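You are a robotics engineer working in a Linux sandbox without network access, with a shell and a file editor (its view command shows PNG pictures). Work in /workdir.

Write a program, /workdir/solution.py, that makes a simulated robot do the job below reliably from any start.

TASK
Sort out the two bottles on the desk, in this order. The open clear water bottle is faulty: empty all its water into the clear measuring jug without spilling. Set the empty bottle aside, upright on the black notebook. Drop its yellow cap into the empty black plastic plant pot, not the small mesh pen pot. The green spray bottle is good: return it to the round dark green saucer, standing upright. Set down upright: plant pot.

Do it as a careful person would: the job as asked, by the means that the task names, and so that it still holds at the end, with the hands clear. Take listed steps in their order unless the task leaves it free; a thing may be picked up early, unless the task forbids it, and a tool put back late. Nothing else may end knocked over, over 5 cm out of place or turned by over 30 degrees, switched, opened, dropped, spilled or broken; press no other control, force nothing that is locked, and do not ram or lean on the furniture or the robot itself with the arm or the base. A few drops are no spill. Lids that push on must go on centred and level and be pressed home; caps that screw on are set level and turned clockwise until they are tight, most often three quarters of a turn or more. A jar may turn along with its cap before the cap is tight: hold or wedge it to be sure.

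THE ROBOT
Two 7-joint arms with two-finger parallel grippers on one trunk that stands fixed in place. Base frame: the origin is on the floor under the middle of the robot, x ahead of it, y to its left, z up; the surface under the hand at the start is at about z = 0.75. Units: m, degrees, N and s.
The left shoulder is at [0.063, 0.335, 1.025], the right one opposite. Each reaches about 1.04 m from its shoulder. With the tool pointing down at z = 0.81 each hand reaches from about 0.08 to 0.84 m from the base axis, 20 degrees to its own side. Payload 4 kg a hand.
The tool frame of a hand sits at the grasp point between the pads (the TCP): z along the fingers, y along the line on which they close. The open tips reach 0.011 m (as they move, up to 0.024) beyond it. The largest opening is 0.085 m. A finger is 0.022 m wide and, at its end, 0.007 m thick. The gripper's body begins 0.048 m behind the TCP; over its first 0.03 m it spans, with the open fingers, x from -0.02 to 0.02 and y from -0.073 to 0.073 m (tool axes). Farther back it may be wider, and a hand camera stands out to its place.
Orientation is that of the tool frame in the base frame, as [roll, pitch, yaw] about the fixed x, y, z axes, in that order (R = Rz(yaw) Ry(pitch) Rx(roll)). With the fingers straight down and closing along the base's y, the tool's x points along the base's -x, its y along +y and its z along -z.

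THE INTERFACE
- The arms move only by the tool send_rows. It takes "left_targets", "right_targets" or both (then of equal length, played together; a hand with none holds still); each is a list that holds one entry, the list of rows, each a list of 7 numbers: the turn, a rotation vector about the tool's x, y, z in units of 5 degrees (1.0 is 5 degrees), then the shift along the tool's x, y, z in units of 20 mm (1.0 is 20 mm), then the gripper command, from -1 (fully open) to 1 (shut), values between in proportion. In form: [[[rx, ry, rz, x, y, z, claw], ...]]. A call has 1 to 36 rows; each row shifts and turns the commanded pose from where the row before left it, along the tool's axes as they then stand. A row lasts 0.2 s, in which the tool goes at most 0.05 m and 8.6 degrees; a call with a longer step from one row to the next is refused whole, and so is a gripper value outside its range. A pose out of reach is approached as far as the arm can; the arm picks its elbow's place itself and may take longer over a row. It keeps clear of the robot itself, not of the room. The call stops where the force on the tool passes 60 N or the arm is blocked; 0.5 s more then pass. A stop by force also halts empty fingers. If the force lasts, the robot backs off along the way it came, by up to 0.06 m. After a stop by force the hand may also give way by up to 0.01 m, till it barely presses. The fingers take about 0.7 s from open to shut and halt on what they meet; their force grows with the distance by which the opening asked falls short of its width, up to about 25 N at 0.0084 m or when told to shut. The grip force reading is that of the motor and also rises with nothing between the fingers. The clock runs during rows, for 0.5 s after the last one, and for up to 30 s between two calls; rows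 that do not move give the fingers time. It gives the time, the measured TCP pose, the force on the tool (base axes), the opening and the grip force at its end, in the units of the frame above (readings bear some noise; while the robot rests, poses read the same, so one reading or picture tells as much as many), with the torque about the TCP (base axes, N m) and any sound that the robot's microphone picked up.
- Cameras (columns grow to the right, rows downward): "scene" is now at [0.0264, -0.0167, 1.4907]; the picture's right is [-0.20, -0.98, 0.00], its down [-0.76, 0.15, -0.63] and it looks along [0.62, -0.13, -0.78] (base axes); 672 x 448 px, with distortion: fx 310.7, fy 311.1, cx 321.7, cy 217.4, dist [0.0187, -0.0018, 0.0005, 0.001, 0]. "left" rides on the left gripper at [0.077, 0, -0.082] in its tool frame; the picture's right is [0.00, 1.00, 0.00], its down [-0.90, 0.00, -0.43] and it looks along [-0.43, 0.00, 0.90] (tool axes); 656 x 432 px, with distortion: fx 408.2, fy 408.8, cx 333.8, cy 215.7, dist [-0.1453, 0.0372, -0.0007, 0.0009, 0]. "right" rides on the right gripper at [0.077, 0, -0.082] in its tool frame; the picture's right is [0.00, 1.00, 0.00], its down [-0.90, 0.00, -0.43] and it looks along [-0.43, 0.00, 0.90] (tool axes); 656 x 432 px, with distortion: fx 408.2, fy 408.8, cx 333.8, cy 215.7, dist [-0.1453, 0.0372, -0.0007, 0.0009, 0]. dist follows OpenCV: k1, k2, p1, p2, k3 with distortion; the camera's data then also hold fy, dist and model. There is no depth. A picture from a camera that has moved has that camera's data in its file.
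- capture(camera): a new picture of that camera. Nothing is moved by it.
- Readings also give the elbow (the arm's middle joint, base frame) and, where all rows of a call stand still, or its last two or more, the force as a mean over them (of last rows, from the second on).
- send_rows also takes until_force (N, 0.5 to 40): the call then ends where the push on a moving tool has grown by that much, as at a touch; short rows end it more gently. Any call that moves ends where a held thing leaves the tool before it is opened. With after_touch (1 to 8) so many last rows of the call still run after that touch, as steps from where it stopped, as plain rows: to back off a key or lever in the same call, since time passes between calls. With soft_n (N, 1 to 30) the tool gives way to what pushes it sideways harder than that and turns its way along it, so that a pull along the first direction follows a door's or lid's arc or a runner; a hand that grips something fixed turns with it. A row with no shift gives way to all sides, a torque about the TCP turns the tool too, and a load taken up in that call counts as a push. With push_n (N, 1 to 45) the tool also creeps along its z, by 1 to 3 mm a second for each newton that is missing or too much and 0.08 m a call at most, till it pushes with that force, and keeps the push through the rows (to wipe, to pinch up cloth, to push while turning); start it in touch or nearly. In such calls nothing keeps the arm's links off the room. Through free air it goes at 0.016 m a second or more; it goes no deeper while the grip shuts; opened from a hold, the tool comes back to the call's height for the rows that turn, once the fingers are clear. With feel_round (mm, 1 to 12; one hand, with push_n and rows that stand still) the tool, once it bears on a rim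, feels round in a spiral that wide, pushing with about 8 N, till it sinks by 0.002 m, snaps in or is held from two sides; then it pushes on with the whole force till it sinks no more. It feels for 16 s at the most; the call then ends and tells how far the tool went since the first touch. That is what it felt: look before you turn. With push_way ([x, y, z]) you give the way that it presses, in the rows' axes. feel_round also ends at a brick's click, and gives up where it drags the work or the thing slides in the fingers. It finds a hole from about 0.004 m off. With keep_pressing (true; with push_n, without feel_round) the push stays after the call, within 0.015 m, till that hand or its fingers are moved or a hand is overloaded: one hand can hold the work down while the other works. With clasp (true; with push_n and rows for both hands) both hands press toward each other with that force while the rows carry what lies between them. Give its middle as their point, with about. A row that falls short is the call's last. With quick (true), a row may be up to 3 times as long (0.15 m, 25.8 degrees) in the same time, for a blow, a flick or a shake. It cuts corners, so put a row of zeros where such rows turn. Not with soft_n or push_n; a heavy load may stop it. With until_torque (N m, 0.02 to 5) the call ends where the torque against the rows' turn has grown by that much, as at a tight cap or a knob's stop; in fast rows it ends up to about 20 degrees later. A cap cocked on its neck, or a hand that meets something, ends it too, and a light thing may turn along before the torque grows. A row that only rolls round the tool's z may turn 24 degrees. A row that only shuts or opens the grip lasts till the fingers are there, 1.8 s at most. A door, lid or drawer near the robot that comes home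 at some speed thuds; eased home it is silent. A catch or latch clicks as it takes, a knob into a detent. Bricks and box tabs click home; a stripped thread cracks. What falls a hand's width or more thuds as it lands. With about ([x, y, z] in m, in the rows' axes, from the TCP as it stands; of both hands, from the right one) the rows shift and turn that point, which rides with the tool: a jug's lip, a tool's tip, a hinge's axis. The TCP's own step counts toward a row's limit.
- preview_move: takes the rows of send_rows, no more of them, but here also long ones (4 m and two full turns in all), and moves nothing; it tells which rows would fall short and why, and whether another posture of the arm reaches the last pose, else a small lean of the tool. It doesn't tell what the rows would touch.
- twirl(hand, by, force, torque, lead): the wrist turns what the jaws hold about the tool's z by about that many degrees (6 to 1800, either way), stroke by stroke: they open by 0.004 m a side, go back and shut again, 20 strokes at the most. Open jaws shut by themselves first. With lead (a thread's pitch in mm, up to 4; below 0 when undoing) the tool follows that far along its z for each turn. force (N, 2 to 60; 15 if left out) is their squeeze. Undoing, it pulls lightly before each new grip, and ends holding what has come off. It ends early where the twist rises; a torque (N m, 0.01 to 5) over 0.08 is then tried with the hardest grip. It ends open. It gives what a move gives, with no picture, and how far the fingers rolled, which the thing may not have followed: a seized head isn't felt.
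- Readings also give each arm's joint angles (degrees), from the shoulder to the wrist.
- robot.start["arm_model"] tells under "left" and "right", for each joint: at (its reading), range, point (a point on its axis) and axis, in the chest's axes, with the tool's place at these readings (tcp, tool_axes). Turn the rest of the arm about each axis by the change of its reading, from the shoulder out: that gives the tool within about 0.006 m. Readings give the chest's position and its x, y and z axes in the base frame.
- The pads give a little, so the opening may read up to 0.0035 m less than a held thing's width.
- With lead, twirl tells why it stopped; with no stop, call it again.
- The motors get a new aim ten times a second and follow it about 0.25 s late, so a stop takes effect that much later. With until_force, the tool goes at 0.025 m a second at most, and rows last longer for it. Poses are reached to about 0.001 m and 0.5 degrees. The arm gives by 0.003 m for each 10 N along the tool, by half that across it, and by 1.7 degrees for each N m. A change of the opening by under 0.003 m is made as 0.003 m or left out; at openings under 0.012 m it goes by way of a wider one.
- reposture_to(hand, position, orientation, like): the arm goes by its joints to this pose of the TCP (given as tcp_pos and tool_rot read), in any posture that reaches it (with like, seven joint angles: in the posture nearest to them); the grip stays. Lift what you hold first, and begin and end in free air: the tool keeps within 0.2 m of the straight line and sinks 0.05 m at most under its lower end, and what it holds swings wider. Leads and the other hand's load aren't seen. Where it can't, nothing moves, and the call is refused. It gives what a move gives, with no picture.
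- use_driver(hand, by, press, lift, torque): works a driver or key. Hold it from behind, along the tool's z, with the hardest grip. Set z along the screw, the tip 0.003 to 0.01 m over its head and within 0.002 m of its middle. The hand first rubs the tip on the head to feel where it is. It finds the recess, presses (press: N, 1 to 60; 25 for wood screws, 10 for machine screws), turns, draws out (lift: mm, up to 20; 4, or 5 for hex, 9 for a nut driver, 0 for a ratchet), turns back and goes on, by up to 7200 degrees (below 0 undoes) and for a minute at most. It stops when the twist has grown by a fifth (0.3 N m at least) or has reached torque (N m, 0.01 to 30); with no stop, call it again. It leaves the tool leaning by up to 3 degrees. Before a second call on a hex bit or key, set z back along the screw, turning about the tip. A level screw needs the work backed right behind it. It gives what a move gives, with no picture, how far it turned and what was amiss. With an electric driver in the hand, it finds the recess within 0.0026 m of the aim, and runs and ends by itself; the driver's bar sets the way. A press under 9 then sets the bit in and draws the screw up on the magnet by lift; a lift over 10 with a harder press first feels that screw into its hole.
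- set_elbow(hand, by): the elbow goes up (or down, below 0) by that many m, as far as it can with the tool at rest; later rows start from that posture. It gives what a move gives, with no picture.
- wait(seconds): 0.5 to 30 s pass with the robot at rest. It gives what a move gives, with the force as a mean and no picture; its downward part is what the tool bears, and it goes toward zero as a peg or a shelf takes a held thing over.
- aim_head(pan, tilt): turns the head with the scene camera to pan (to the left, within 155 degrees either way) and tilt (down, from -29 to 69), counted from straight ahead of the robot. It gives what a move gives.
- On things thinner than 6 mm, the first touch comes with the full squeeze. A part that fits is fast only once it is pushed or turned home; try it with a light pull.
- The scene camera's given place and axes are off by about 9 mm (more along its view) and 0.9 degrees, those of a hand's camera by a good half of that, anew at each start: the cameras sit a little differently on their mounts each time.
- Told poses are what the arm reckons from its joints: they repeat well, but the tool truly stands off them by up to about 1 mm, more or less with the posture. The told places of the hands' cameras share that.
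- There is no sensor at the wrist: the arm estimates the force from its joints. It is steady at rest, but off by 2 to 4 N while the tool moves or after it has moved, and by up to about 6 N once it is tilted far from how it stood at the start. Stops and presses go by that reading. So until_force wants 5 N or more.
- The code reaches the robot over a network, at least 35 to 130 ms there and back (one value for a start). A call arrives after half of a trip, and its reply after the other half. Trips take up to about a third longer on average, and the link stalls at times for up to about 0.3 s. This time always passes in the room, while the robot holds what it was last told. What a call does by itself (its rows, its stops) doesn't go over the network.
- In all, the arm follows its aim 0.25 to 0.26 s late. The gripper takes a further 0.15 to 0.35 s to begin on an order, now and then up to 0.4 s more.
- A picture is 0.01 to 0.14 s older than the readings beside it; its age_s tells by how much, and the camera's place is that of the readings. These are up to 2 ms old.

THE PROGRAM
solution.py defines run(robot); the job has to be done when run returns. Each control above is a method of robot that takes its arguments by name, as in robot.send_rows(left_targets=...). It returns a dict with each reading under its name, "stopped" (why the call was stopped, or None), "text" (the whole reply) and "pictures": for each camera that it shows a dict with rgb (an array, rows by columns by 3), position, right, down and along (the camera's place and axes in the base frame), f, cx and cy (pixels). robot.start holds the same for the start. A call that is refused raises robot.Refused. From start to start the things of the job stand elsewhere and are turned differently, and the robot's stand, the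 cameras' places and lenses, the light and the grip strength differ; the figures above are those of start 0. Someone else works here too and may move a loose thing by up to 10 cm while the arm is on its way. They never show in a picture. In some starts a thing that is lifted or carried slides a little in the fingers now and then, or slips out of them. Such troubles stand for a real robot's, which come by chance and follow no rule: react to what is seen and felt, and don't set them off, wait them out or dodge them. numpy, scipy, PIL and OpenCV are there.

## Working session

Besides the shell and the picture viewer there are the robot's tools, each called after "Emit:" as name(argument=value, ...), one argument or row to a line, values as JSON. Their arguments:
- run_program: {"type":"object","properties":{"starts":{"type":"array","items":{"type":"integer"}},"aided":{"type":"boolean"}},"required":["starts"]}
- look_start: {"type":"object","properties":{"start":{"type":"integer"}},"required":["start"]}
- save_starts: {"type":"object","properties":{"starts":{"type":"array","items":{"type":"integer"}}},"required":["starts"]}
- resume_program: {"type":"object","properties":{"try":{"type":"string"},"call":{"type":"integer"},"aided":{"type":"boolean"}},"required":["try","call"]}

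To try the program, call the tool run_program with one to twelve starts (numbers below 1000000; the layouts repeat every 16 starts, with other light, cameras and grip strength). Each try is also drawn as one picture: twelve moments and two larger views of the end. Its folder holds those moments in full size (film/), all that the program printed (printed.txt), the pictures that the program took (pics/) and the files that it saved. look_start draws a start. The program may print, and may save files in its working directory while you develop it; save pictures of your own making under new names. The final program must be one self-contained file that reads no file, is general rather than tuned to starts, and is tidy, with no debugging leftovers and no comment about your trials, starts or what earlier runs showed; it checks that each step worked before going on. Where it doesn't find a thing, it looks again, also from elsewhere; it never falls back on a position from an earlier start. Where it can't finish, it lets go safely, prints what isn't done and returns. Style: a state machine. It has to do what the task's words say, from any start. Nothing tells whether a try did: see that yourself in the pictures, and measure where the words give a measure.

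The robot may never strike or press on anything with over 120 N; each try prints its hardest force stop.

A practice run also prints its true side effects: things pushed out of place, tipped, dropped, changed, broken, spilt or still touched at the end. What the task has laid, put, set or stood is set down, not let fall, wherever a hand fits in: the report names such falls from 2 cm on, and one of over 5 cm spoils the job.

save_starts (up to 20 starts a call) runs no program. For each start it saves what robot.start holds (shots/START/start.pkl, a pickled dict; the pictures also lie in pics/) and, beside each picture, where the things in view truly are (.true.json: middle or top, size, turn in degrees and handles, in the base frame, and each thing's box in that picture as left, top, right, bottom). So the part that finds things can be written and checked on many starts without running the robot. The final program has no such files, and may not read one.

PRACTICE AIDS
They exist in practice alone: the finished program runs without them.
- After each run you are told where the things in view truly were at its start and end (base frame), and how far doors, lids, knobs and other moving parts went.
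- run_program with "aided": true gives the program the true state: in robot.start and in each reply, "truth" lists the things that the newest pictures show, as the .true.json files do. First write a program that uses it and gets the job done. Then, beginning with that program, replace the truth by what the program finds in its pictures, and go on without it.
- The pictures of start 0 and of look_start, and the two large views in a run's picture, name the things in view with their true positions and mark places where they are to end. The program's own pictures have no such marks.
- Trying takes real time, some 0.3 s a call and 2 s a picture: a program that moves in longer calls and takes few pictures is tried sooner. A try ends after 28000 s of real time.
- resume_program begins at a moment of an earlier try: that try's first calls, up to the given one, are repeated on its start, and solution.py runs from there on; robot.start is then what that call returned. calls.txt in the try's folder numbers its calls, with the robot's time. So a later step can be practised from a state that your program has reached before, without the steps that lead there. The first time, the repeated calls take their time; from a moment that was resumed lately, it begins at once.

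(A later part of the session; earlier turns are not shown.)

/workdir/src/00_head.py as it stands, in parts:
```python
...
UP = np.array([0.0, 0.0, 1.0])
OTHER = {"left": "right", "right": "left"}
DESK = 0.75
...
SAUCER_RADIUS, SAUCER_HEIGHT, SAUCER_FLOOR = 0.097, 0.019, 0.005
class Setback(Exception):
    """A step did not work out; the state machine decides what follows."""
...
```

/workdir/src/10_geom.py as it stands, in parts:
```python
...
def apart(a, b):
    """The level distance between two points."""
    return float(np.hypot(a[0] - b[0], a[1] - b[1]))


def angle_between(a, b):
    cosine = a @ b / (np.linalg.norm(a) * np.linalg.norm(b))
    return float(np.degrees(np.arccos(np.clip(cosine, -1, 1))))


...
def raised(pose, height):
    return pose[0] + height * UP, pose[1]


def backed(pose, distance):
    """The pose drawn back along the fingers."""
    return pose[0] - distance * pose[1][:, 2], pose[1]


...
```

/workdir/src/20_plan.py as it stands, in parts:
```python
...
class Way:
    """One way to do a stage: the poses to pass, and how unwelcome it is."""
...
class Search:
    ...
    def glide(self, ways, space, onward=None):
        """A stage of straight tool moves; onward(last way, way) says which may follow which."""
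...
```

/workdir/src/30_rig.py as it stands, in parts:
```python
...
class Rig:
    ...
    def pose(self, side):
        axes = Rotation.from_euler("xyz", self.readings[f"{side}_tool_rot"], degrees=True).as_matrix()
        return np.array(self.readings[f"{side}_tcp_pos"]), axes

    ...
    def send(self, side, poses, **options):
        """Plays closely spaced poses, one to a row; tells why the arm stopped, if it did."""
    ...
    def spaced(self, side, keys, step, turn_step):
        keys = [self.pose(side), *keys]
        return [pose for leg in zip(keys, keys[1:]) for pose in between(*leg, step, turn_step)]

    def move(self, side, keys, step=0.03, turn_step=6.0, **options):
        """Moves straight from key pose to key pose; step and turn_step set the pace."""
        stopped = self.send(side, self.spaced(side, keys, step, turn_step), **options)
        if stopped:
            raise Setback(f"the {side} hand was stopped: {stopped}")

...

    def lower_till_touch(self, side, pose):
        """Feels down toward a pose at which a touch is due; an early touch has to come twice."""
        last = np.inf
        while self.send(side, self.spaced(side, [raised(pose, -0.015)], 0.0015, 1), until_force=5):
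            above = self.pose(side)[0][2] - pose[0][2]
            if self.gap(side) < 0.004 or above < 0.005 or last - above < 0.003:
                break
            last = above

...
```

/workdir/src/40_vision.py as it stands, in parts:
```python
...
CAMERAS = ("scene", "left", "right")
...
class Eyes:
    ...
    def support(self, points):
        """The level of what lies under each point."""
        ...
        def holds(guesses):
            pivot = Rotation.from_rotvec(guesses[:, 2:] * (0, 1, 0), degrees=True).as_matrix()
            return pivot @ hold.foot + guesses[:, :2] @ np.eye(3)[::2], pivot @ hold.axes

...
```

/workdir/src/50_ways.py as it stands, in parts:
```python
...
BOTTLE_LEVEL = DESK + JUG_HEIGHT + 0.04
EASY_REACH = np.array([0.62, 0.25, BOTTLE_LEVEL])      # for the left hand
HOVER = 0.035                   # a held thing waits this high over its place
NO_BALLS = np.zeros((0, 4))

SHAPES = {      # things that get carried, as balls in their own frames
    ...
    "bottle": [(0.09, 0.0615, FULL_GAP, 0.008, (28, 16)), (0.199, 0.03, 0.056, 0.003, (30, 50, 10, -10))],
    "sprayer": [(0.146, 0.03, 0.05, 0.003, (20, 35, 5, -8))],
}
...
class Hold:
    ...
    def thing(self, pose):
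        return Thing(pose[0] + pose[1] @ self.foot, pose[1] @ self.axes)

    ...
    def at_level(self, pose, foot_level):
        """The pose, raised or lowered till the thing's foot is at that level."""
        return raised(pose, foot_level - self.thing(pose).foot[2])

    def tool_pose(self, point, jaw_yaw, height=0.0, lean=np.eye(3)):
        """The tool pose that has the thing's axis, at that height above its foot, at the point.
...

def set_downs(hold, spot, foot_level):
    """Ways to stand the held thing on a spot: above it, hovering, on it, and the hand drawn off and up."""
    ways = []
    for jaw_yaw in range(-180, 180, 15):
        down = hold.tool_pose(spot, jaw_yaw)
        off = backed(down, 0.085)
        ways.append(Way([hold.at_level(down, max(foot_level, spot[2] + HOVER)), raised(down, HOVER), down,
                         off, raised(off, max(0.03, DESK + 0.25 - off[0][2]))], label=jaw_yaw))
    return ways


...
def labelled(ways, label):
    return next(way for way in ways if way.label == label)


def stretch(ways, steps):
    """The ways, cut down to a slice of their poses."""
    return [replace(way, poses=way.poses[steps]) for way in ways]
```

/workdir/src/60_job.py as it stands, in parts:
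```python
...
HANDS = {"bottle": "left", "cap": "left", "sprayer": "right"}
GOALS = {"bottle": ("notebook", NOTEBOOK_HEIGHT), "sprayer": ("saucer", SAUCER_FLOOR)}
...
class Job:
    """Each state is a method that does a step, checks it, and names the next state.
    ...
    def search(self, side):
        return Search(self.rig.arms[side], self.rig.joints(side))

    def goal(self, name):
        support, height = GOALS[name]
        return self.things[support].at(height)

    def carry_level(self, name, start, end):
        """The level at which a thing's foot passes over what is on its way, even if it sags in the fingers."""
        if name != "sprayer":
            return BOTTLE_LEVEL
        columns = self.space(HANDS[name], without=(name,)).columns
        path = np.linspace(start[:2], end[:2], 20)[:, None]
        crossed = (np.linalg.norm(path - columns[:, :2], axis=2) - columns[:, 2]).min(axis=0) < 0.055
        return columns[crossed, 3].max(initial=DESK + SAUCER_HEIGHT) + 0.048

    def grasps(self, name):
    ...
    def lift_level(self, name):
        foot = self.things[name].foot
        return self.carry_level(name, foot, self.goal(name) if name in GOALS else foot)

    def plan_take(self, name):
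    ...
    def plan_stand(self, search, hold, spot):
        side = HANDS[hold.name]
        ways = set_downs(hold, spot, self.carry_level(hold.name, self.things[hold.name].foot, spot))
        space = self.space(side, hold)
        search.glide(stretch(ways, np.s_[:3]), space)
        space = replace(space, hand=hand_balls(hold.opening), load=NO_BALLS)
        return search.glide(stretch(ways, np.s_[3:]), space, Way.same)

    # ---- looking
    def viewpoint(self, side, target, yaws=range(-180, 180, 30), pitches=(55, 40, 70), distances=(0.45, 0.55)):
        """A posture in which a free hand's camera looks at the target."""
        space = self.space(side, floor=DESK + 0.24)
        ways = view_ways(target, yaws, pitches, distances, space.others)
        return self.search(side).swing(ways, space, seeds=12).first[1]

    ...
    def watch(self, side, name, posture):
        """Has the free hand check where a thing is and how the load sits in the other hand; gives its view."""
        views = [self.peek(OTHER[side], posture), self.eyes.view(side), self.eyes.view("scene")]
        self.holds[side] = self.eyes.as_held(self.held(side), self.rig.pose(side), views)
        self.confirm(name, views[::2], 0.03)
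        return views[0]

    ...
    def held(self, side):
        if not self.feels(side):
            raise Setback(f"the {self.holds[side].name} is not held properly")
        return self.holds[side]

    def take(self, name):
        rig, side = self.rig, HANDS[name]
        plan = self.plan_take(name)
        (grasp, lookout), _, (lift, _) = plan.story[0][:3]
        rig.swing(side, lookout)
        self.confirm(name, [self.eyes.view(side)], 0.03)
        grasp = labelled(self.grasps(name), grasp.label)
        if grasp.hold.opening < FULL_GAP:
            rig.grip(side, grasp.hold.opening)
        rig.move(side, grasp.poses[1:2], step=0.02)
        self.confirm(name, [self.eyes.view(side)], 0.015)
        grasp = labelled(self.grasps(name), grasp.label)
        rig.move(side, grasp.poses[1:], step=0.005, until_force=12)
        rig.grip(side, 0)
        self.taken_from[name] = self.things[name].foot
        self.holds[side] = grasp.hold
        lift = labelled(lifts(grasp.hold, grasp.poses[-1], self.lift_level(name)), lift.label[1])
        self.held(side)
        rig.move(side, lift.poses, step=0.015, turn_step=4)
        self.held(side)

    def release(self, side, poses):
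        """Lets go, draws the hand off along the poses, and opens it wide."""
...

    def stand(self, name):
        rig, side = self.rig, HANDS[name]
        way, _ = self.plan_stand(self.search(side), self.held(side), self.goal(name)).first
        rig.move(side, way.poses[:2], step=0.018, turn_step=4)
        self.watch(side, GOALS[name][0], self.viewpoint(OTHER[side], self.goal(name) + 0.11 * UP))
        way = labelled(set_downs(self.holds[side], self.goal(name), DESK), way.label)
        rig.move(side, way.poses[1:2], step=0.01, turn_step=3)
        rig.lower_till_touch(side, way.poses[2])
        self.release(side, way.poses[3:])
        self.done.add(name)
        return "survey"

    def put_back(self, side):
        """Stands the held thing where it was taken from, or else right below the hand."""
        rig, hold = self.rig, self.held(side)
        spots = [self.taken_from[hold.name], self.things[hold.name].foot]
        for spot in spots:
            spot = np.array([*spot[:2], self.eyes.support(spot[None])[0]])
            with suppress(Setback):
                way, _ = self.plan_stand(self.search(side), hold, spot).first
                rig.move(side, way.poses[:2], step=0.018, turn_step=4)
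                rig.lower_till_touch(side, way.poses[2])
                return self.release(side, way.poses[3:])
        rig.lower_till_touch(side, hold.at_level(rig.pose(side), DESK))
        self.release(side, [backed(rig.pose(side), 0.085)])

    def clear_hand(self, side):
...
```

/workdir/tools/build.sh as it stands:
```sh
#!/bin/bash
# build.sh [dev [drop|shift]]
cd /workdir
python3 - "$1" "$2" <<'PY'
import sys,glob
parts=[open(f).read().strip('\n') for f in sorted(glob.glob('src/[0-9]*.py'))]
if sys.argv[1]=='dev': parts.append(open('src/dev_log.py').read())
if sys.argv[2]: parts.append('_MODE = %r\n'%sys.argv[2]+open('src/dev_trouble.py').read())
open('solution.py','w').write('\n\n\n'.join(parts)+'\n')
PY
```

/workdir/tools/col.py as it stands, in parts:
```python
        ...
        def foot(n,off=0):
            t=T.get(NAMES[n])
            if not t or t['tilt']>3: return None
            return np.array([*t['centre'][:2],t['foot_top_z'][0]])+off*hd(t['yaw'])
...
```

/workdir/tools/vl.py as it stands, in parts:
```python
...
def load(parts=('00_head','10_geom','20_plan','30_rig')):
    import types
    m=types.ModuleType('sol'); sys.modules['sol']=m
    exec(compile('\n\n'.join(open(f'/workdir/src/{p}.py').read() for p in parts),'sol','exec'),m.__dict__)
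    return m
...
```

View /workdir/view/b.jpg

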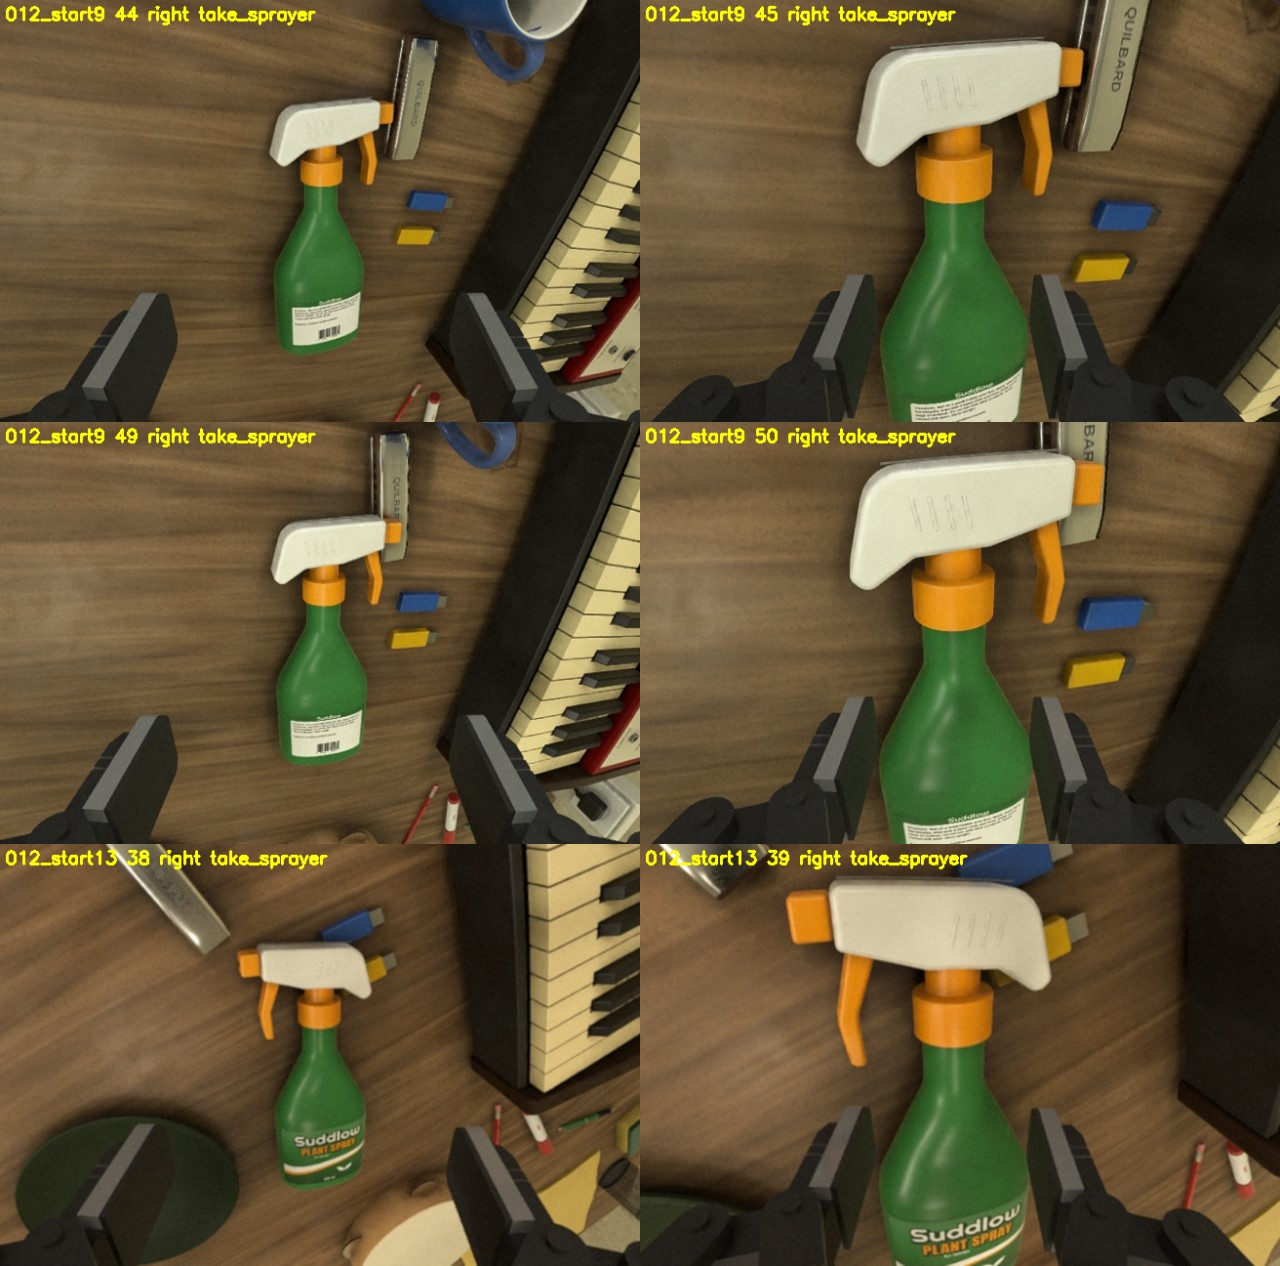

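```bash
cd /workdir; cat > tools/sub.py <<'EOF'
def sub(p,*pairs):
    p='/workdir/src/'+p; s=open(p).read()
    for a,b in pairs:
        assert s.count(a)==1,(p,a,s.count(a))
        s=s.replace(a,b)
    open(p,'w').write(s)
EOF
python3 - <<'EOF'
import sys; sys.path.insert(0,'tools')
from sub import sub
sub('50_ways.py',
('''def set_downs(hold, spot, foot_level):
    """Ways to stand the held thing on a spot: above it, hovering, on it, and the hand drawn off and up."""
    ways = []
    for jaw_yaw in range(-180, 180, 15):
        down = hold.tool_pose(spot, jaw_yaw)
        off = backed(down, 0.085)
        ways.append(Way([hold.at_level(down, max(foot_level, spot[2] + HOVER)), raised(down, HOVER), down,
                         off, raised(off, max(0.03, DESK + 0.25 - off[0][2]))], label=jaw_yaw))
    return ways
''','''def set_downs(hold, spot, route=()):
    """Ways to stand the held thing on a spot: along the route, hovering, down, and the hand drawn off and up."""
    ways = []
    for jaw_yaw in range(-180, 180, 15):
        poses = [hold.tool_pose(foot, jaw_yaw) for foot in (*route, spot + HOVER * UP, spot)]
        off = backed(poses[-1], 0.085)
        ways.append(Way([*poses, off, raised(off, max(0.03, DESK + 0.25 - off[0][2]))], label=jaw_yaw))
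    return ways
'''),
('''HOVER = 0.035                   # a held thing waits this high over its place
''','''HOVER = 0.035                   # a held thing waits this high over its place
SAG = 0.048                     # the spray bottle passes this high over things, in case it sags in the fingers
'''))
sub('60_job.py',
('''    def carry_level(self, name, start, end):
        """The level at which a thing's foot passes over what is on its way, even if it sags in the fingers."""
        if name != "sprayer":
            return BOTTLE_LEVEL
        columns = self.space(HANDS[name], without=(name,)).columns
        path = np.linspace(start[:2], end[:2], 20)[:, None]
        crossed = (np.linalg.norm(path - columns[:, :2], axis=2) - columns[:, 2]).min(axis=0) < 0.055
        return columns[crossed, 3].max(initial=DESK + SAUCER_HEIGHT) + 0.048
''','''    def route(self, name, end):
        """The points by which a thing's foot gets above a spot.

        The heavy spray bottle stays close to the desk, and rises for what it has to cross.
        """
        if name != "sprayer":
            return [at_height(end, BOTTLE_LEVEL)]
        start, columns = self.things[name].foot, self.space(HANDS[name], without=(name,)).columns
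        path = np.linspace(start[:2], end[:2], 20)[:, None]
        crossed = (np.linalg.norm(path - columns[:, :2], axis=2) - columns[:, 2]).min(axis=0) < 0.055
        low = (columns[crossed, 3] + SAG).max(initial=DESK + 0.027)
        high = max(low, DESK + SAUCER_HEIGHT + SAG)
        rim = end + (start - end) / max(1.0, apart(start, end) / (SAUCER_RADIUS + 0.05))
        return [at_height(rim, low), at_height(rim, high), at_height(end, high)]
'''),
('''        foot = self.things[name].foot
        return self.carry_level(name, foot, self.goal(name) if name in GOALS else foot)
''','''        return self.route(name, self.goal(name))[0][2] if name in GOALS else BOTTLE_LEVEL
'''),
('''        ways = set_downs(hold, spot, self.carry_level(hold.name, self.things[hold.name].foot, spot))
        space = self.space(side, hold)
        search.glide(stretch(ways, np.s_[:3]), space)
''','''        ways, space = set_downs(hold, spot, self.route(hold.name, spot)), self.space(side, hold)
        search.glide(stretch(ways, np.s_[:-2]), space)
'''),
('''        return search.glide(stretch(ways, np.s_[3:]), space, Way.same)
''','''        return search.glide(stretch(ways, np.s_[-2:]), space, Way.same)
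'''),
('''        rig, side = self.rig, HANDS[name]
        way, _ = self.plan_stand(self.search(side), self.held(side), self.goal(name)).first
        rig.move(side, way.poses[:2], step=0.018, turn_step=4)
        self.watch(side, GOALS[name][0], self.viewpoint(OTHER[side], self.goal(name) + 0.11 * UP))
        way = labelled(set_downs(self.holds[side], self.goal(name), DESK), way.label)
        rig.move(side, way.poses[1:2], step=0.01, turn_step=3)
        rig.lower_till_touch(side, way.poses[2])
        self.release(side, way.poses[3:])
        self.done.add(name)
        return "survey"
''','''        side = HANDS[name]
        label = self.carry(side, self.goal(name))
        self.watch(side, GOALS[name][0], self.viewpoint(OTHER[side], self.goal(name) + 0.11 * UP))
        self.set_down(side, self.goal(name), label)
        self.done.add(name)
        return "survey"
'''),
('''    def stand(self, name):
''','''    def carry(self, side, spot):
        """Brings the held thing to hover over a spot, and tells the way's label."""
        way, _ = self.plan_stand(self.search(side), self.held(side), spot).first
        self.rig.move(side, way.poses[:-1], step=0.018, turn_step=4)
        return way.label

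    def set_down(self, side, spot, label):
        hover, down, *off = labelled(set_downs(self.held(side), spot), label).poses
        self.rig.move(side, [hover], step=0.01, turn_step=3)
        self.rig.lower_till_touch(side, down)
        self.release(side, off)

    def stand(self, name):
'''),
('''        spots = [self.taken_from[hold.name], self.things[hold.name].foot]
        for spot in spots:
            spot = np.array([*spot[:2], self.eyes.support(spot[None])[0]])
            with suppress(Setback):
                way, _ = self.plan_stand(self.search(side), hold, spot).first
                rig.move(side, way.poses[:2], step=0.018, turn_step=4)
                rig.lower_till_touch(side, way.poses[2])
                return self.release(side, way.poses[3:])
        rig.lower_till_touch(side, hold.at_level(rig.pose(side), DESK))
        self.release(side, [backed(rig.pose(side), 0.085)])
''','''        for spot in (self.taken_from[hold.name], self.things[hold.name].foot):
            spot = at_height(spot, self.eyes.support(spot[None])[0])
            with suppress(Setback):
                self.set_down(side, spot, self.carry(side, spot))
                return
        rig.lower_till_touch(side, self.held(side).at_level(rig.pose(side), DESK))
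        self.release(side, [backed(rig.pose(side), 0.085)])
'''),
('''        rig.move(side, grasp.poses[1:], step=0.005, until_force=12)
''','''        rig.reach_in(side, grasp.poses[1:])
'''),
)
sub('10_geom.py',
('''def angle_between(a, b):''','''def at_height(point, height):
    return np.array([point[0], point[1], height])


def angle_between(a, b):'''))
sub('30_rig.py',
('''    def lower_till_touch(self, side, pose):''','''    def reach_in(self, side, keys):
        """Goes gently to a grip; a touch right at the end is the fingertips on the desk."""
        if self.send(side, self.spaced(side, keys, 0.005, 6), until_force=12):
            if np.linalg.norm(self.pose(side)[0] - keys[-1][0]) > 0.009:
                raise Setback(f"the {side} hand met something on its way in")
            self.move(side, [raised(self.pose(side), 0.003)])

    def lower_till_touch(self, side, pose):'''))
EOF
grep -n "np.array(\[\*" src/[0-9]*.py; grep -n "def put_back" -A14 src/60_job.py
```

```text
src/50_ways.py:87:    ways, spots = [], np.array([*target[:2], DESK]) + lathe((0, 0.07), (target[2] - DESK, 0.06), sides=8)
src/50_ways.py:165:        return np.array([*thing.foot[:2], DESK + rise]) - axes @ hold.foot, axes
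281:    def put_back(self, side):
282-        """Stands the held thing where it was taken from, or else right below the hand."""
283-        rig, hold = self.rig, self.held(side)
284-        for spot in (self.taken_from[hold.name], self.things[hold.name].foot):
285-            spot = at_height(spot, self.eyes.support(spot[None])[0])
286-            with suppress(Setback):
287-                self.set_down(side, spot, self.carry(side, spot))
288-                return
289-        rig.lower_till_touch(side, self.held(side).at_level(rig.pose(side), DESK))
290-        self.release(side, [backed(rig.pose(side), 0.085)])
291-
292-    def clear_hand(self, side):
293-        """Draws an empty hand back and up from among the things, and opens it."""
294-        rig = self.rig
295-        if 0.004 < rig.gap(side) < FULL_GAP - 0.02:
```

```bash
cd /workdir; python3 - <<'EOF'
import sys; sys.path.insert(0,'tools')
from sub import sub
sub('50_ways.py',
('np.array([*target[:2], DESK]) + lathe','at_height(target, DESK) + lathe'),
('np.array([*thing.foot[:2], DESK + rise])','at_height(thing.foot, DESK + rise)'),
('[(0.146, 0.03, 0.05, 0.003, (20, 35, 5, -8))]','[(0.153, 0.028, 0.048, 0.004, (20, 35, 5, -8))]'))
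EOF
cat >> src/dev_trouble.py <<'EOF'
if 'resume' in _MODE:
    _job_init = Job.__init__
    def _resumed(self, robot):
        first = _pickle.load(open('/workdir/shots/0/start.pkl', 'rb'))
        start = dict(robot.start); start.setdefault('arm_model', first['arm_model']); start.setdefault('chest position', first['chest position'])
        start['pictures'] = {c: robot._r.capture(camera=c)['pictures'][c] for c in CAMERAS}
        robot.start = start
        _job_init(self, robot); self.done = {'pour', 'bottle', 'cap'}
    Job.__init__ = _resumed
EOF
tools/build.sh dev resume; python3 -c "import solution" ; rm -f log.txt; grep -n "TEST DROP" -A12 runs/012_start9/log.txt | cut -c1-120; sed -n 112,124p runs/012_start9/calls.txt | cut -c1-120;  grep -n "TEST DROP" -A14 runs/012_start13/log.txt | grep aim_head | cut -c1-100; grep -n "TEST DROP" -A14 runs/012_start8/log.txt | grep aim_head | cut -c1-100
```

```text
226:!! stand_sprayer: the right hand was stopped: TEST DROP
227-== state recover 956
228-# 115 send_rows left 1 t 287.3 [0.4377, 0.5203, 1.1318] [ 78 -39 116  90 151 -81 -76] gap 0.0851 0.1 F [-2.6, -1.3, 
229-# 116 send_rows right 6 t 289.1 [0.7467, -0.3776, 1.0786] [ 14  30  39  79 -49  47  49] gap 0.0 34.3 F [0.0, 0.8, -1
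230-# 117 send_rows right 1 t 291.0 [0.7468, -0.3777, 1.0784] [ 14  30  39  79 -49  47  49] gap 0.0851 0.1 F [-0.2, 1.0,
231-== state survey 968
232-# 118 reposture_to right  t 293.5 [0.6156, -0.4487, 1.0981] [ -8  24  34  82 -53  75  82] gap 0.0851 0.0 F [0.9, 0.4
233-# 119 reposture_to right  t 295.9 [0.4752, -0.4666, 1.1815] [-30  19  30  84 -57 104 114] gap 0.0851 0.1 F [0.8, 0.5
234-# 120 aim_head right  t 297.1 [0.4755, -0.4667, 1.1812] [-30  19  30  84 -57 104 114] gap 0.0851 0.1 F [0.5, 0.3, -0
235-  CHANGE plant mister [0.858, -0.328, 0.862] -> [0.793, -0.19, 0.772] tilt 95 yaw -169.0 
236-# 121 capture scene shot 36
237-# 122 capture left shot 37
238-# 123 capture right shot 38
112 282.3 s send_rows
113 284.8 s send_rows
114 286.4 s send_rows
115 287.3 s send_rows
116 289.1 s send_rows
117 291.0 s send_rows
118 293.5 s reposture_to
119 295.9 s reposture_to
120 297.1 s aim_head
121 297.2 s capture
122 297.4 s capture
123 297.6 s capture
124 313.6 s reposture_to
211-# 110 aim_head right  t 261.5 [0.5112, -0.5588, 1.1317] [101 -56 116  57 -15  99  94] gap 0.0847
207-# 108 aim_head right  t 251.7 [0.438, -0.5206, 1.1313] [-52  26  16  89 -58 106 129] gap 0.0853 
```

Emit:
resume_program(
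  try="012_start9",
  call=120,
  aided=true,
)

```text
start 9: the program ran to its end; ended at 1854 s after 262 calls; force stops 0; side effects: mister tipped; mister on the floor; bin was pushed out of place; harmonica was pushed out of place; mister was dropped, not set down; picture: runs/013_start9/film.png
truly, at the start (base frame, m): water bottle middle [0.525, -0.321, 0.856], turned 135.0 degrees; water jug middle [0.579, 0.047, 0.822], turned 38.0 degrees; song notebook middle [0.86, 0.23, 0.756], turned -10.0 degrees; lid middle [0.67, 0.42, 0.756], turned -90.0 degrees; plastic plant pot middle [0.598, 0.239, 0.81], turned -104.0 degrees; plant mister middle [0.858, -0.328, 0.862], turned -173.0 degrees; plant saucer middle [0.591, -0.53, 0.76], turned -15.0 degrees
truly, at the end (base frame, m): water bottle middle [0.858, 0.242, 0.869], turned 165.0 degrees; water jug middle [0.579, 0.047, 0.822], turned 38.0 degrees; song notebook middle [0.86, 0.23, 0.756], turned -10.0 degrees; lid middle [0.599, 0.237, 0.76], turned -109.0 degrees; plastic plant pot middle [0.598, 0.239, 0.81], turned -104.0 degrees; plant saucer middle [0.562, -0.526, 0.76], turned -20.0 degrees
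truly, parts that move: g three piano key turns from 0 (shut) to 2 (open) degrees: -0 at the start, -0 to -0 on the way, -0 at the end; a three piano key turns from 0 (shut) to 2 (open) degrees: -0 at the start, -0 to -0 on the way, -0 at the end; b three piano key turns from 0 (shut) to 2 (open) degrees: -0 at the start, -0 to -0 on the way, -0 at the end; c four piano key turns from 0 (shut) to 2 (open) degrees: -0 at the start, -0 to -0 on the way, -0 at the end; d four piano key turns from 0 (shut) to 2 (open) degrees: -0 at the start, -0 to -0 on the way, -0 at the end; e four piano key turns from 0 (shut) to 2 (open) degrees: -0 at the start, -0 to -0 on the way, -0 at the end; f four piano key turns from 0 (shut) to 2 (open) degrees: -0 at the start, -0 to -0 on the way, -0 at the end; g sharp three piano key turns from 0 (shut) to 2 (open) degrees: -0 at the start, -0 to -0 on the way, -0 at the end
take_sprayer: the right hand was stopped: stopped in row 10 (right hand): the held thing left the tool; the commanded pose is now the measured one
take_sprayer: the right hand was stopped: stopped in row 16 (right hand): the held thing left the tool; the commanded pose is now the measured one
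take_sprayer: the right hand was stopped: stopped in row 6 (right hand): the held thing left the tool; the commanded pose is now the measured one
survey: the sprayer is not to be found
survey: the sprayer is not to be found
survey: the sprayer is not to be found
survey: the sprayer is not to be found
survey: the sprayer is not to be found
survey: the sprayer is not to be found
```

Emit:
resume_program(
  try="012_start13",
  call=110,
  aided=true,
)

```text
start 13: the program ran to its end; ended at 439 s after 75 calls; force stops 0; side effects: none; picture: runs/014_start13/film.png
truly, at the start (base frame, m): water bottle middle [0.426, -0.038, 0.856], turned -119.0 degrees; water jug middle [0.536, 0.122, 0.822], turned -62.0 degrees; song notebook middle [0.734, 0.329, 0.756], turned -5.0 degrees; lid middle [0.57, 0.47, 0.756], turned -90.0 degrees; plastic plant pot middle [0.442, 0.421, 0.81], turned 171.0 degrees; plant mister middle [0.724, -0.336, 0.862], turned -22.0 degrees; plant saucer middle [0.525, -0.237, 0.76], turned -110.0 degrees
truly, at the end (base frame, m): water bottle middle [0.73, 0.341, 0.869], turned -90.0 degrees; water jug middle [0.536, 0.122, 0.822], turned -62.0 degrees; song notebook middle [0.734, 0.329, 0.756], turned -5.0 degrees; lid middle [0.444, 0.42, 0.76], turned -9.0 degrees; plastic plant pot middle [0.442, 0.421, 0.81], turned 171.0 degrees; plant mister middle [0.524, -0.224, 0.867], turned -31.0 degrees; plant saucer middle [0.525, -0.237, 0.759], turned -110.0 degrees; plant mister trigger middle [0.498, -0.208, 0.935], turned to -0.0 degrees (shut 0.0, open 20.0)
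truly, parts that move: plant mister trigger turns from 0 (shut) to 20 (open) degrees: -0 at the start, -0 to -0 on the way, -0 at the end; d five piano key turns from 0 (shut) to 2 (open) degrees: -0 at the start, -0 to -0 on the way, -0 at the end; f five piano key turns from 0 (shut) to 2 (open) degrees: -0 at the start, -0 to -0 on the way, -0 at the end; e five piano key turns from 0 (shut) to 2 (open) degrees: -0 at the start, -0 to -0 on the way, -0 at the end; c five piano key turns from 0 (shut) to 2 (open) degrees: -0 at the start, -0 to -0 on the way, -0 at the end; g five piano key turns from 0 (shut) to 2 (open) degrees: -0 at the start, -0 to -0 on the way, -0 at the end; a three piano key turns from 0 (shut) to 2 (open) degrees: -0 at the start, -0 to -0 on the way, -0 at the end; g three piano key turns from 0 (shut) to 2 (open) degrees: -0 at the start, -0 to -0 on the way, -0 at the end
take_sprayer: the right hand was stopped: stopped in row 8 (right hand): the held thing left the tool; the commanded pose is now the measured one
take_sprayer: the right hand met something on its way in
```

```bash
cd /workdir; for r in 013_start9 014_start13; do grep "plan \[\|send_rows right\|CHANGE plant\|!!\|as_held\|find sprayer 1" runs/$r/log.txt | grep -v "right 1 t.*gap 0.0[4-8]" | head -44 | cut -c1-165; done
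```

```text
  plan [(-20, 0.153, 5, True), (-20, 0.153, 5, True), ((-20, 0.153, 5, True), -30), -45, -45] ease 0.84
  find sprayer 1 0.33/0.62/0.54/0.48 [ 0.806 -0.303  0.782] yaw -167 FALLEN 102 err [-3. -2.  3.] dyaw 1
# 11 send_rows right 8 t 335.9 [0.7459, -0.1532, 0.8405] [21 52  8 68  0 41 86] gap 0.0485 0.1 F [0.6, 0.5, -2.0]  
  find sprayer 1 0.31/0.72/0.56/0.53 [ 0.803 -0.3    0.776] yaw -169 FALLEN 100 err [-2.  2. -0.] dyaw 0
# 13 send_rows right 16 t 341.4 [0.7727, -0.1497, 0.7805] [21 60  9 62  0 39 83] gap 0.0485 1.5 F [-2.6, -0.5, 4.0]  
# 14 send_rows right 1 t 343.1 [0.7726, -0.1503, 0.7798] [21 60  9 62  0 39 83] gap 0.0329 42.9 F [-3.3, -0.3, 4.4]  
# 15 send_rows right 29 t 345.7 [0.7851, -0.1709, 0.8554] [ -4  58 -15  58 -19  47 101] gap 0.0 34.6 F [1.1, -0.2, 0.1] stopped in row 10 (right hand): the held thin
!! take_sprayer: the right hand was stopped: stopped in row 10 (right hand): the held thing left the tool; the commanded pose is now the measured one
# 17 send_rows right 15 t 350.3 [0.7648, -0.2021, 1.0495] [ -6  47 -14  45 -17  71  92] gap 0.0 35.0 F [-0.2, -1.1, -0.1]  
  CHANGE plant mister [0.793, -0.19, 0.772] -> [0.795, -0.186, 0.778] tilt 91 yaw -176.0 
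  plan [(-20, 0.153, 5, True), (-20, 0.153, 5, True), ((-20, 0.153, 5, True), 0), -45, -45] ease 0.75
  find sprayer 1 0.34/0.65/0.55/0.47 [ 0.793 -0.301  0.778] yaw -175 FALLEN 94 err [-1. -2.  0.] dyaw 0
# 28 send_rows right 8 t 386.5 [0.7562, -0.1438, 0.8464] [22 54  7 62  6 46 71] gap 0.0481 0.1 F [-1.0, 0.8, -1.1]  
  find sprayer 1 0.32/0.74/0.56/0.58 [ 0.791 -0.298  0.772] yaw -177 FALLEN 92 err [ 0.  1. -3.] dyaw -1
# 30 send_rows right 16 t 392.2 [0.7827, -0.1451, 0.7807] [22 62  8 56  5 44 69] gap 0.0481 0.1 F [-1.6, -0.4, 0.5]  
# 31 send_rows right 1 t 393.7 [0.7824, -0.1447, 0.7799] [22 62  8 56  5 44 69] gap 0.0318 42.6 F [-0.3, 0.3, -0.3]  
# 32 send_rows right 26 t 397.5 [0.7859, -0.2163, 0.9005] [-24  65 -36  57 -23  52 105] gap 0.0 34.5 F [0.2, 0.2, 0.0] stopped in row 16 (right hand): the held thing
!! take_sprayer: the right hand was stopped: stopped in row 16 (right hand): the held thing left the tool; the commanded pose is now the measured one
# 34 send_rows right 13 t 401.6 [0.7646, -0.2672, 1.0504] [-28  54 -36  49 -23  69  96] gap 0.0 34.3 F [1.6, -0.2, 0.0]  
  CHANGE plant mister [0.795, -0.186, 0.778] -> [0.805, -0.185, 0.776] tilt 91 yaw -179.0 
  plan [(-20, 0.153, 5, True), (-20, 0.153, 5, True), ((-20, 0.153, 5, True), 0), -45, -45] ease 0.67
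  find sprayer 1 0.33/0.66/0.55/0.47 [ 0.796 -0.293  0.784] yaw -177 FALLEN 92 err [-5.  5.  8.] dyaw 1
# 45 send_rows right 7 t 436.6 [0.7637, -0.1344, 0.8546] [  5  60 -38  57  53  60  46] gap 0.0481 0.1 F [-1.0, 0.8, 0.7]  
  find sprayer 1 0.33/0.65/0.50/0.54 [ 0.799 -0.299  0.778] yaw -177 FALLEN 92 err [-1. -1.  2.] dyaw 1
# 47 send_rows right 17 t 442.4 [0.791, -0.1448, 0.7806] [  6  68 -36  52  54  55  47] gap 0.0481 0.0 F [0.4, -0.2, -0.6]  
# 48 send_rows right 1 t 443.9 [0.792, -0.1456, 0.7814] [  6  69 -36  51  54  56  48] gap 0.0281 42.9 F [0.8, 0.5, 0.0]  
# 49 send_rows right 26 t 445.6 [0.7914, -0.1533, 0.8275] [ -7  66 -47  57  45  49  55] gap 0.0 30.9 F [-1.0, 0.0, -0.1] stopped in row 6 (right hand): the held thin
!! take_sprayer: the right hand was stopped: stopped in row 6 (right hand): the held thing left the tool; the commanded pose is now the measured one
# 51 send_rows right 16 t 450.3 [0.7675, -0.1675, 1.0504] [ -6  52 -53  41  38  75  62] gap 0.0 31.1 F [-0.4, 0.4, -0.1]  
  CHANGE plant mister [0.805, -0.185, 0.776] -> [0.809, -0.186, 0.776] tilt 91 yaw 180.0 
  plan [(-20, 0.153, 5, True), (-20, 0.153, 5, True), ((-20, 0.153, 5, True), -30), -75, -75] ease 0.66
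  find sprayer 1 0.33/0.66/0.56/0.47 [ 0.795 -0.293  0.784] yaw -179 FALLEN 90 err [-5.  5. 10.] dyaw 0
# 63 send_rows right 7 t 485.6 [0.7694, -0.134, 0.8545] [  0  69 -63  54  76  73  39] gap 0.0485 0.0 F [0.6, 0.5, -1.2]  
  find sprayer 1 0.34/0.67/0.50/0.52 [ 0.799 -0.3    0.783] yaw 179 FALLEN 89 err [ 1. -2. -1.] dyaw 0
# 65 send_rows right 18 t 491.9 [0.7982, -0.1471, 0.7806] [  1  77 -61  48  78  68  42] gap 0.0485 1.0 F [-0.2, -0.6, 1.6] stopped in row 18 (right hand): the force 
# 67 send_rows right 1 t 494.2 [0.7976, -0.1469, 0.7827] [  1  76 -61  48  78  68  42] gap 0.0281 43.3 F [1.1, -0.4, -1.5]  
# 68 send_rows right 30 t 500.8 [0.7958, -0.3023, 0.9296] [-53 109 -97  87  58  10  50] gap 0.0281 42.8 F [1.3, 1.9, -4.9]  
# 69 send_rows right 23 t 506.3 [0.5841, -0.5269, 0.9424] [-95  93 -73 121  55 -18  45] gap 0.0281 42.9 F [0.2, -0.2, -4.0]  
  CHANGE plant mister [0.809, -0.186, 0.776] -> [0.601, -0.531, 0.904] tilt 8 yaw 118.0 inhand [ 2. -0.  9.] tilt 0
  as_held sprayer [(array([0.001, 0.004, 1.87 ]), 0.5784833401853297), (array([-0.   ,  0.005,  2.735]), 0.5979711918681625)] 
# 77 send_rows right 1 t 523.0 [0.586, -0.5216, 0.9427] [-94  92 -72 121  54 -19  45] gap 0.0281 42.9 F [0.5, 1.2, -5.9]  
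# 78 send_rows right 34 t 529.2 [0.586, -0.5224, 0.9065] [-95  98 -71 120  58 -18  48] gap 0.0281 42.9 F [-0.1, 1.5, -2.7] stopped in row 27 (right hand): the force 
# 80 send_rows right 13 t 533.9 [0.504, -0.5436, 0.9993] [-110   91  -83  128   57   -6   38] gap 0.0481 0.2 F [0.3, 1.7, -5.5]  
  CHANGE plant mister [0.6, -0.531, 0.904] -> [1.187, -1.91, 0.022] tilt 95 yaw -18.0 
  plan [(-20, 0.153, 5, True), (-20, 0.153, 5, True), ((-20, 0.153, 5, True), 0), -45, -45] ease 0.85
  find sprayer 1 0.34/0.62/0.82/0.54 [ 0.684 -0.308  0.781] yaw -22 FALLEN 66 err [-2.  1.  4.] dyaw 0
# 12 send_rows right 8 t 296.5 [0.7234, -0.1512, 0.8473] [31 55 19 61  3 54 44] gap 0.0479 0.1 F [-0.3, -1.3, 0.0]  
  find sprayer 1 0.33/0.59/0.76/0.56 [ 0.684 -0.313  0.774] yaw -22 FALLEN 67 err [-2. -4. -5.] dyaw 0
# 14 send_rows right 17 t 302.2 [0.7407, -0.1717, 0.7806] [28 61 18 61  3 48 44] gap 0.0483 0.4 F [-0.6, -1.0, 2.5] stopped in row 17 (right hand): the force on the 
# 16 send_rows right 1 t 304.8 [0.7414, -0.1703, 0.7834] [28 61 18 61  3 48 44] gap 0.0286 23.7 F [2.3, -0.8, 3.1]  
# 17 send_rows right 26 t 306.8 [0.7361, -0.1849, 0.8352] [11 47  0 82 -7 24 57] gap 0.0 17.2 F [1.0, 0.0, -0.8] stopped in row 8 (right hand): the held thing left t
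!! take_sprayer: the right hand was stopped: stopped in row 8 (right hand): the held thing left the tool; the commanded pose is now the measured one
# 19 send_rows right 16 t 311.3 [0.7054, -0.194, 1.0504] [11 30  0 71 -4 52 54] gap 0.0 17.6 F [1.5, -0.2, 0.4]  
  CHANGE plant mister [0.722, -0.202, 0.774] -> [0.729, -0.202, 0.774] tilt 92 yaw -28.0 
  plan [(-20, 0.153, 5, True), (-20, 0.153, 5, True), ((-20, 0.153, 5, True), 0), -45, -45] ease 0.94
  find sprayer 1 0.37/0.62/0.81/0.53 [ 0.678 -0.302  0.779] yaw -29 FALLEN 60 err [-4.  2.  3.] dyaw -1
# 31 send_rows right 8 t 342.3 [0.7354, -0.152, 0.8484] [22 58 -3 54 24 63 27] gap 0.0479 0.1 F [0.7, -1.3, -0.4]  
  find sprayer 1 0.32/0.59/0.76/0.58 [ 0.677 -0.305  0.784] yaw -29 FALLEN 59 err [-3. -1.  2.] dyaw -1
# 33 send_rows right 16 t 347.1 [0.7486, -0.1658, 0.7992] [20 62 -2 53 24 58 27] gap 0.0483 0.4 F [0.4, -0.9, 2.1] stopped in row 15 (right hand): the force on the t
!! take_sprayer: the right hand met something on its way in
# 36 send_rows right 18 t 353.2 [0.7297, -0.1492, 1.0495] [23 53 -3 26 22 93 38] gap 0.068 0.1 F [0.0, -0.7, -1.0]  
  CHANGE plant mister [0.729, -0.202, 0.774] -> [0.725, -0.198, 0.774] tilt 92 yaw -21.0 
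  plan [(-20, 0.153, 5, True), (-20, 0.153, 5, True), ((-20, 0.153, 5, True), 0), -45, -45] ease 0.89
  find sprayer 1 0.37/0.61/0.74/0.61 [ 0.69  -0.304  0.775] yaw -22 FALLEN 67 err [-2.  2.  1.] dyaw -1
# 48 send_rows right 8 t 384.2 [0.727, -0.1475, 0.8451] [21 55 -5 59 26 58 31] gap 0.0479 0.1 F [-0.1, -0.9, 1.0]  
  find sprayer 1 0.34/0.59/0.76/0.57 [ 0.688 -0.308  0.772] yaw -22 FALLEN 67 err [-3. -2. -3.] dyaw -1
# 50 send_rows right 16 t 389.4 [0.7449, -0.1649, 0.7808] [19 61 -4 59 27 52 30] gap 0.049 1.1 F [-2.9, 0.2, 7.7]  
# 51 send_rows right 1 t 390.7 [0.7461, -0.1644, 0.7797] [19 62 -4 59 28 51 30] gap 0.0279 24.1 F [-0.5, 1.0, 5.1]  
# 52 send_rows right 26 t 396.5 [0.6843, -0.3117, 0.9259] [-66 100 -86 100  28  14  73] gap 0.0279 23.5 F [0.0, 1.1, -5.3]  
# 53 send_rows right 16 t 400.3 [0.5209, -0.2432, 0.9441] [-74  91 -73 136  29 -19  71] gap 0.0279 23.5 F [-0.5, 2.0, -4.9]  
  CHANGE plant mister [0.725, -0.198, 0.774] -> [0.52, -0.232, 0.905] tilt 4 yaw -27.0 inhand [2. 1. 5.] tilt 0
  as_held sprayer [(array([-0.   , -0.002,  1.038]), 0.6790301968049841), (array([-0.   , -0.001, -0.76 ]), 0.686098106511934)] 
# 61 send_rows right 1 t 411.7 [0.5197, -0.2368, 0.9425] [-73  91 -72 137  29 -21  72] gap 0.0279 23.6 F [-0.4, 0.8, -4.4]  
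# 62 send_rows right 33 t 417.6 [0.5187, -0.2374, 0.9067] [-74  97 -68 136  34 -21  75] gap 0.0279 23.5 F [-0.8, 0.6, -1.3] stopped in row 27 (right hand): the force
# 64 send_rows right 12 t 421.9 [0.4602, -0.2969, 1.0001] [-92  86 -84 140  28  -4  63] gap 0.0483 0.0 F [-0.5, 1.3, 0.6]  
  CHANGE plant mister [0.52, -0.232, 0.906] -> [0.524, -0.224, 0.867] tilt 0 yaw -31.0 
```

```bash
cd /workdir; ls runs/013_start9/film runs/011_start3/film; grep -A9 "^# 78 " runs/013_start9/log.txt | cut -c1-190; grep "capture" runs/013_start9/log.txt | sed -n 20,27p; python3 tools/data.py 013_start9:20,21+011_start3:39,40 2 640
```

```text
runs/011_start3/film:
00_0s.png
01_48s.png
02_81s.png
03_141s.png
04_193s.png
05_263s.png
06_351s.png
07_478s.png
08_615s.png
09_751s.png
10_860s.png
11_981s.png

runs/013_start9/film:
00_0s.png
01_83s.png
02_140s.png
03_211s.png
04_328s.png
05_458s.png
06_684s.png
07_909s.png
08_1116s.png
09_1286s.png
10_1605s.png
11_1854s.png
# 78 send_rows right 34 t 529.2 [0.586, -0.5224, 0.9065] [-95  98 -71 120  58 -18  48] gap 0.0281 42.9 F [-0.1, 1.5, -2.7] stopped in row 27 (right hand): the force on the tool changed by as
# 79 send_rows right 1 t 530.6 [0.5861, -0.5222, 0.9061] [-95  98 -71 120  58 -18  48] gap 0.0481 0.1 F [0.0, 1.3, -2.0]  
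# 80 send_rows right 13 t 533.9 [0.504, -0.5436, 0.9993] [-110   91  -83  128   57   -6   38] gap 0.0481 0.2 F [0.3, 1.7, -5.5]  
# 81 send_rows right 1 t 535.8 [0.5041, -0.5439, 0.9983] [-110   91  -83  128   57   -6   38] gap 0.0851 0.0 F [-0.6, 0.3, -5.8]  
== state survey 530
# 82 reposture_to right  t 539.6 [0.5488, -0.7143, 1.1803] [-102   89  -98  118   20  -31  -21] gap 0.0851 0.9 F [0.0, 0.8, -6.0]  
# 83 reposture_to right  t 543.9 [0.557, -0.8257, 1.1687] [ -99   78 -102  108  -24  -42  -89] gap 0.0851 0.1 F [-0.2, 1.4, -0.5]  {'heard': 'thud'}
# 84 reposture_to right  t 548.1 [0.5645, -0.7152, 1.0942] [ -95   80 -116   98  -92  -53 -113] gap 0.0851 0.1 F [-0.9, 1.5, -2.0]  {'heard': 'thud'}
# 85 reposture_to right  t 551.9 [0.4379, -0.5209, 1.1316] [ -95   80 -120   87 -150  -79 -133] gap 0.0851 0.1 F [0.3, 0.7, 0.4]  
# 86 aim_head right  t 553.0 [0.4379, -0.5209, 1.1315] [ -95   80 -120   87 -150  -79 -133] gap 0.0851 0.2 F [0.4, 0.9, 0.2]  
# 64 capture right shot 19
# 72 capture left shot 20
# 75 capture right shot 21
# 76 capture scene shot 22
# 87 capture scene shot 23
# 88 capture left shot 24
# 89 capture right shot 25
# 91 capture right shot 26
```

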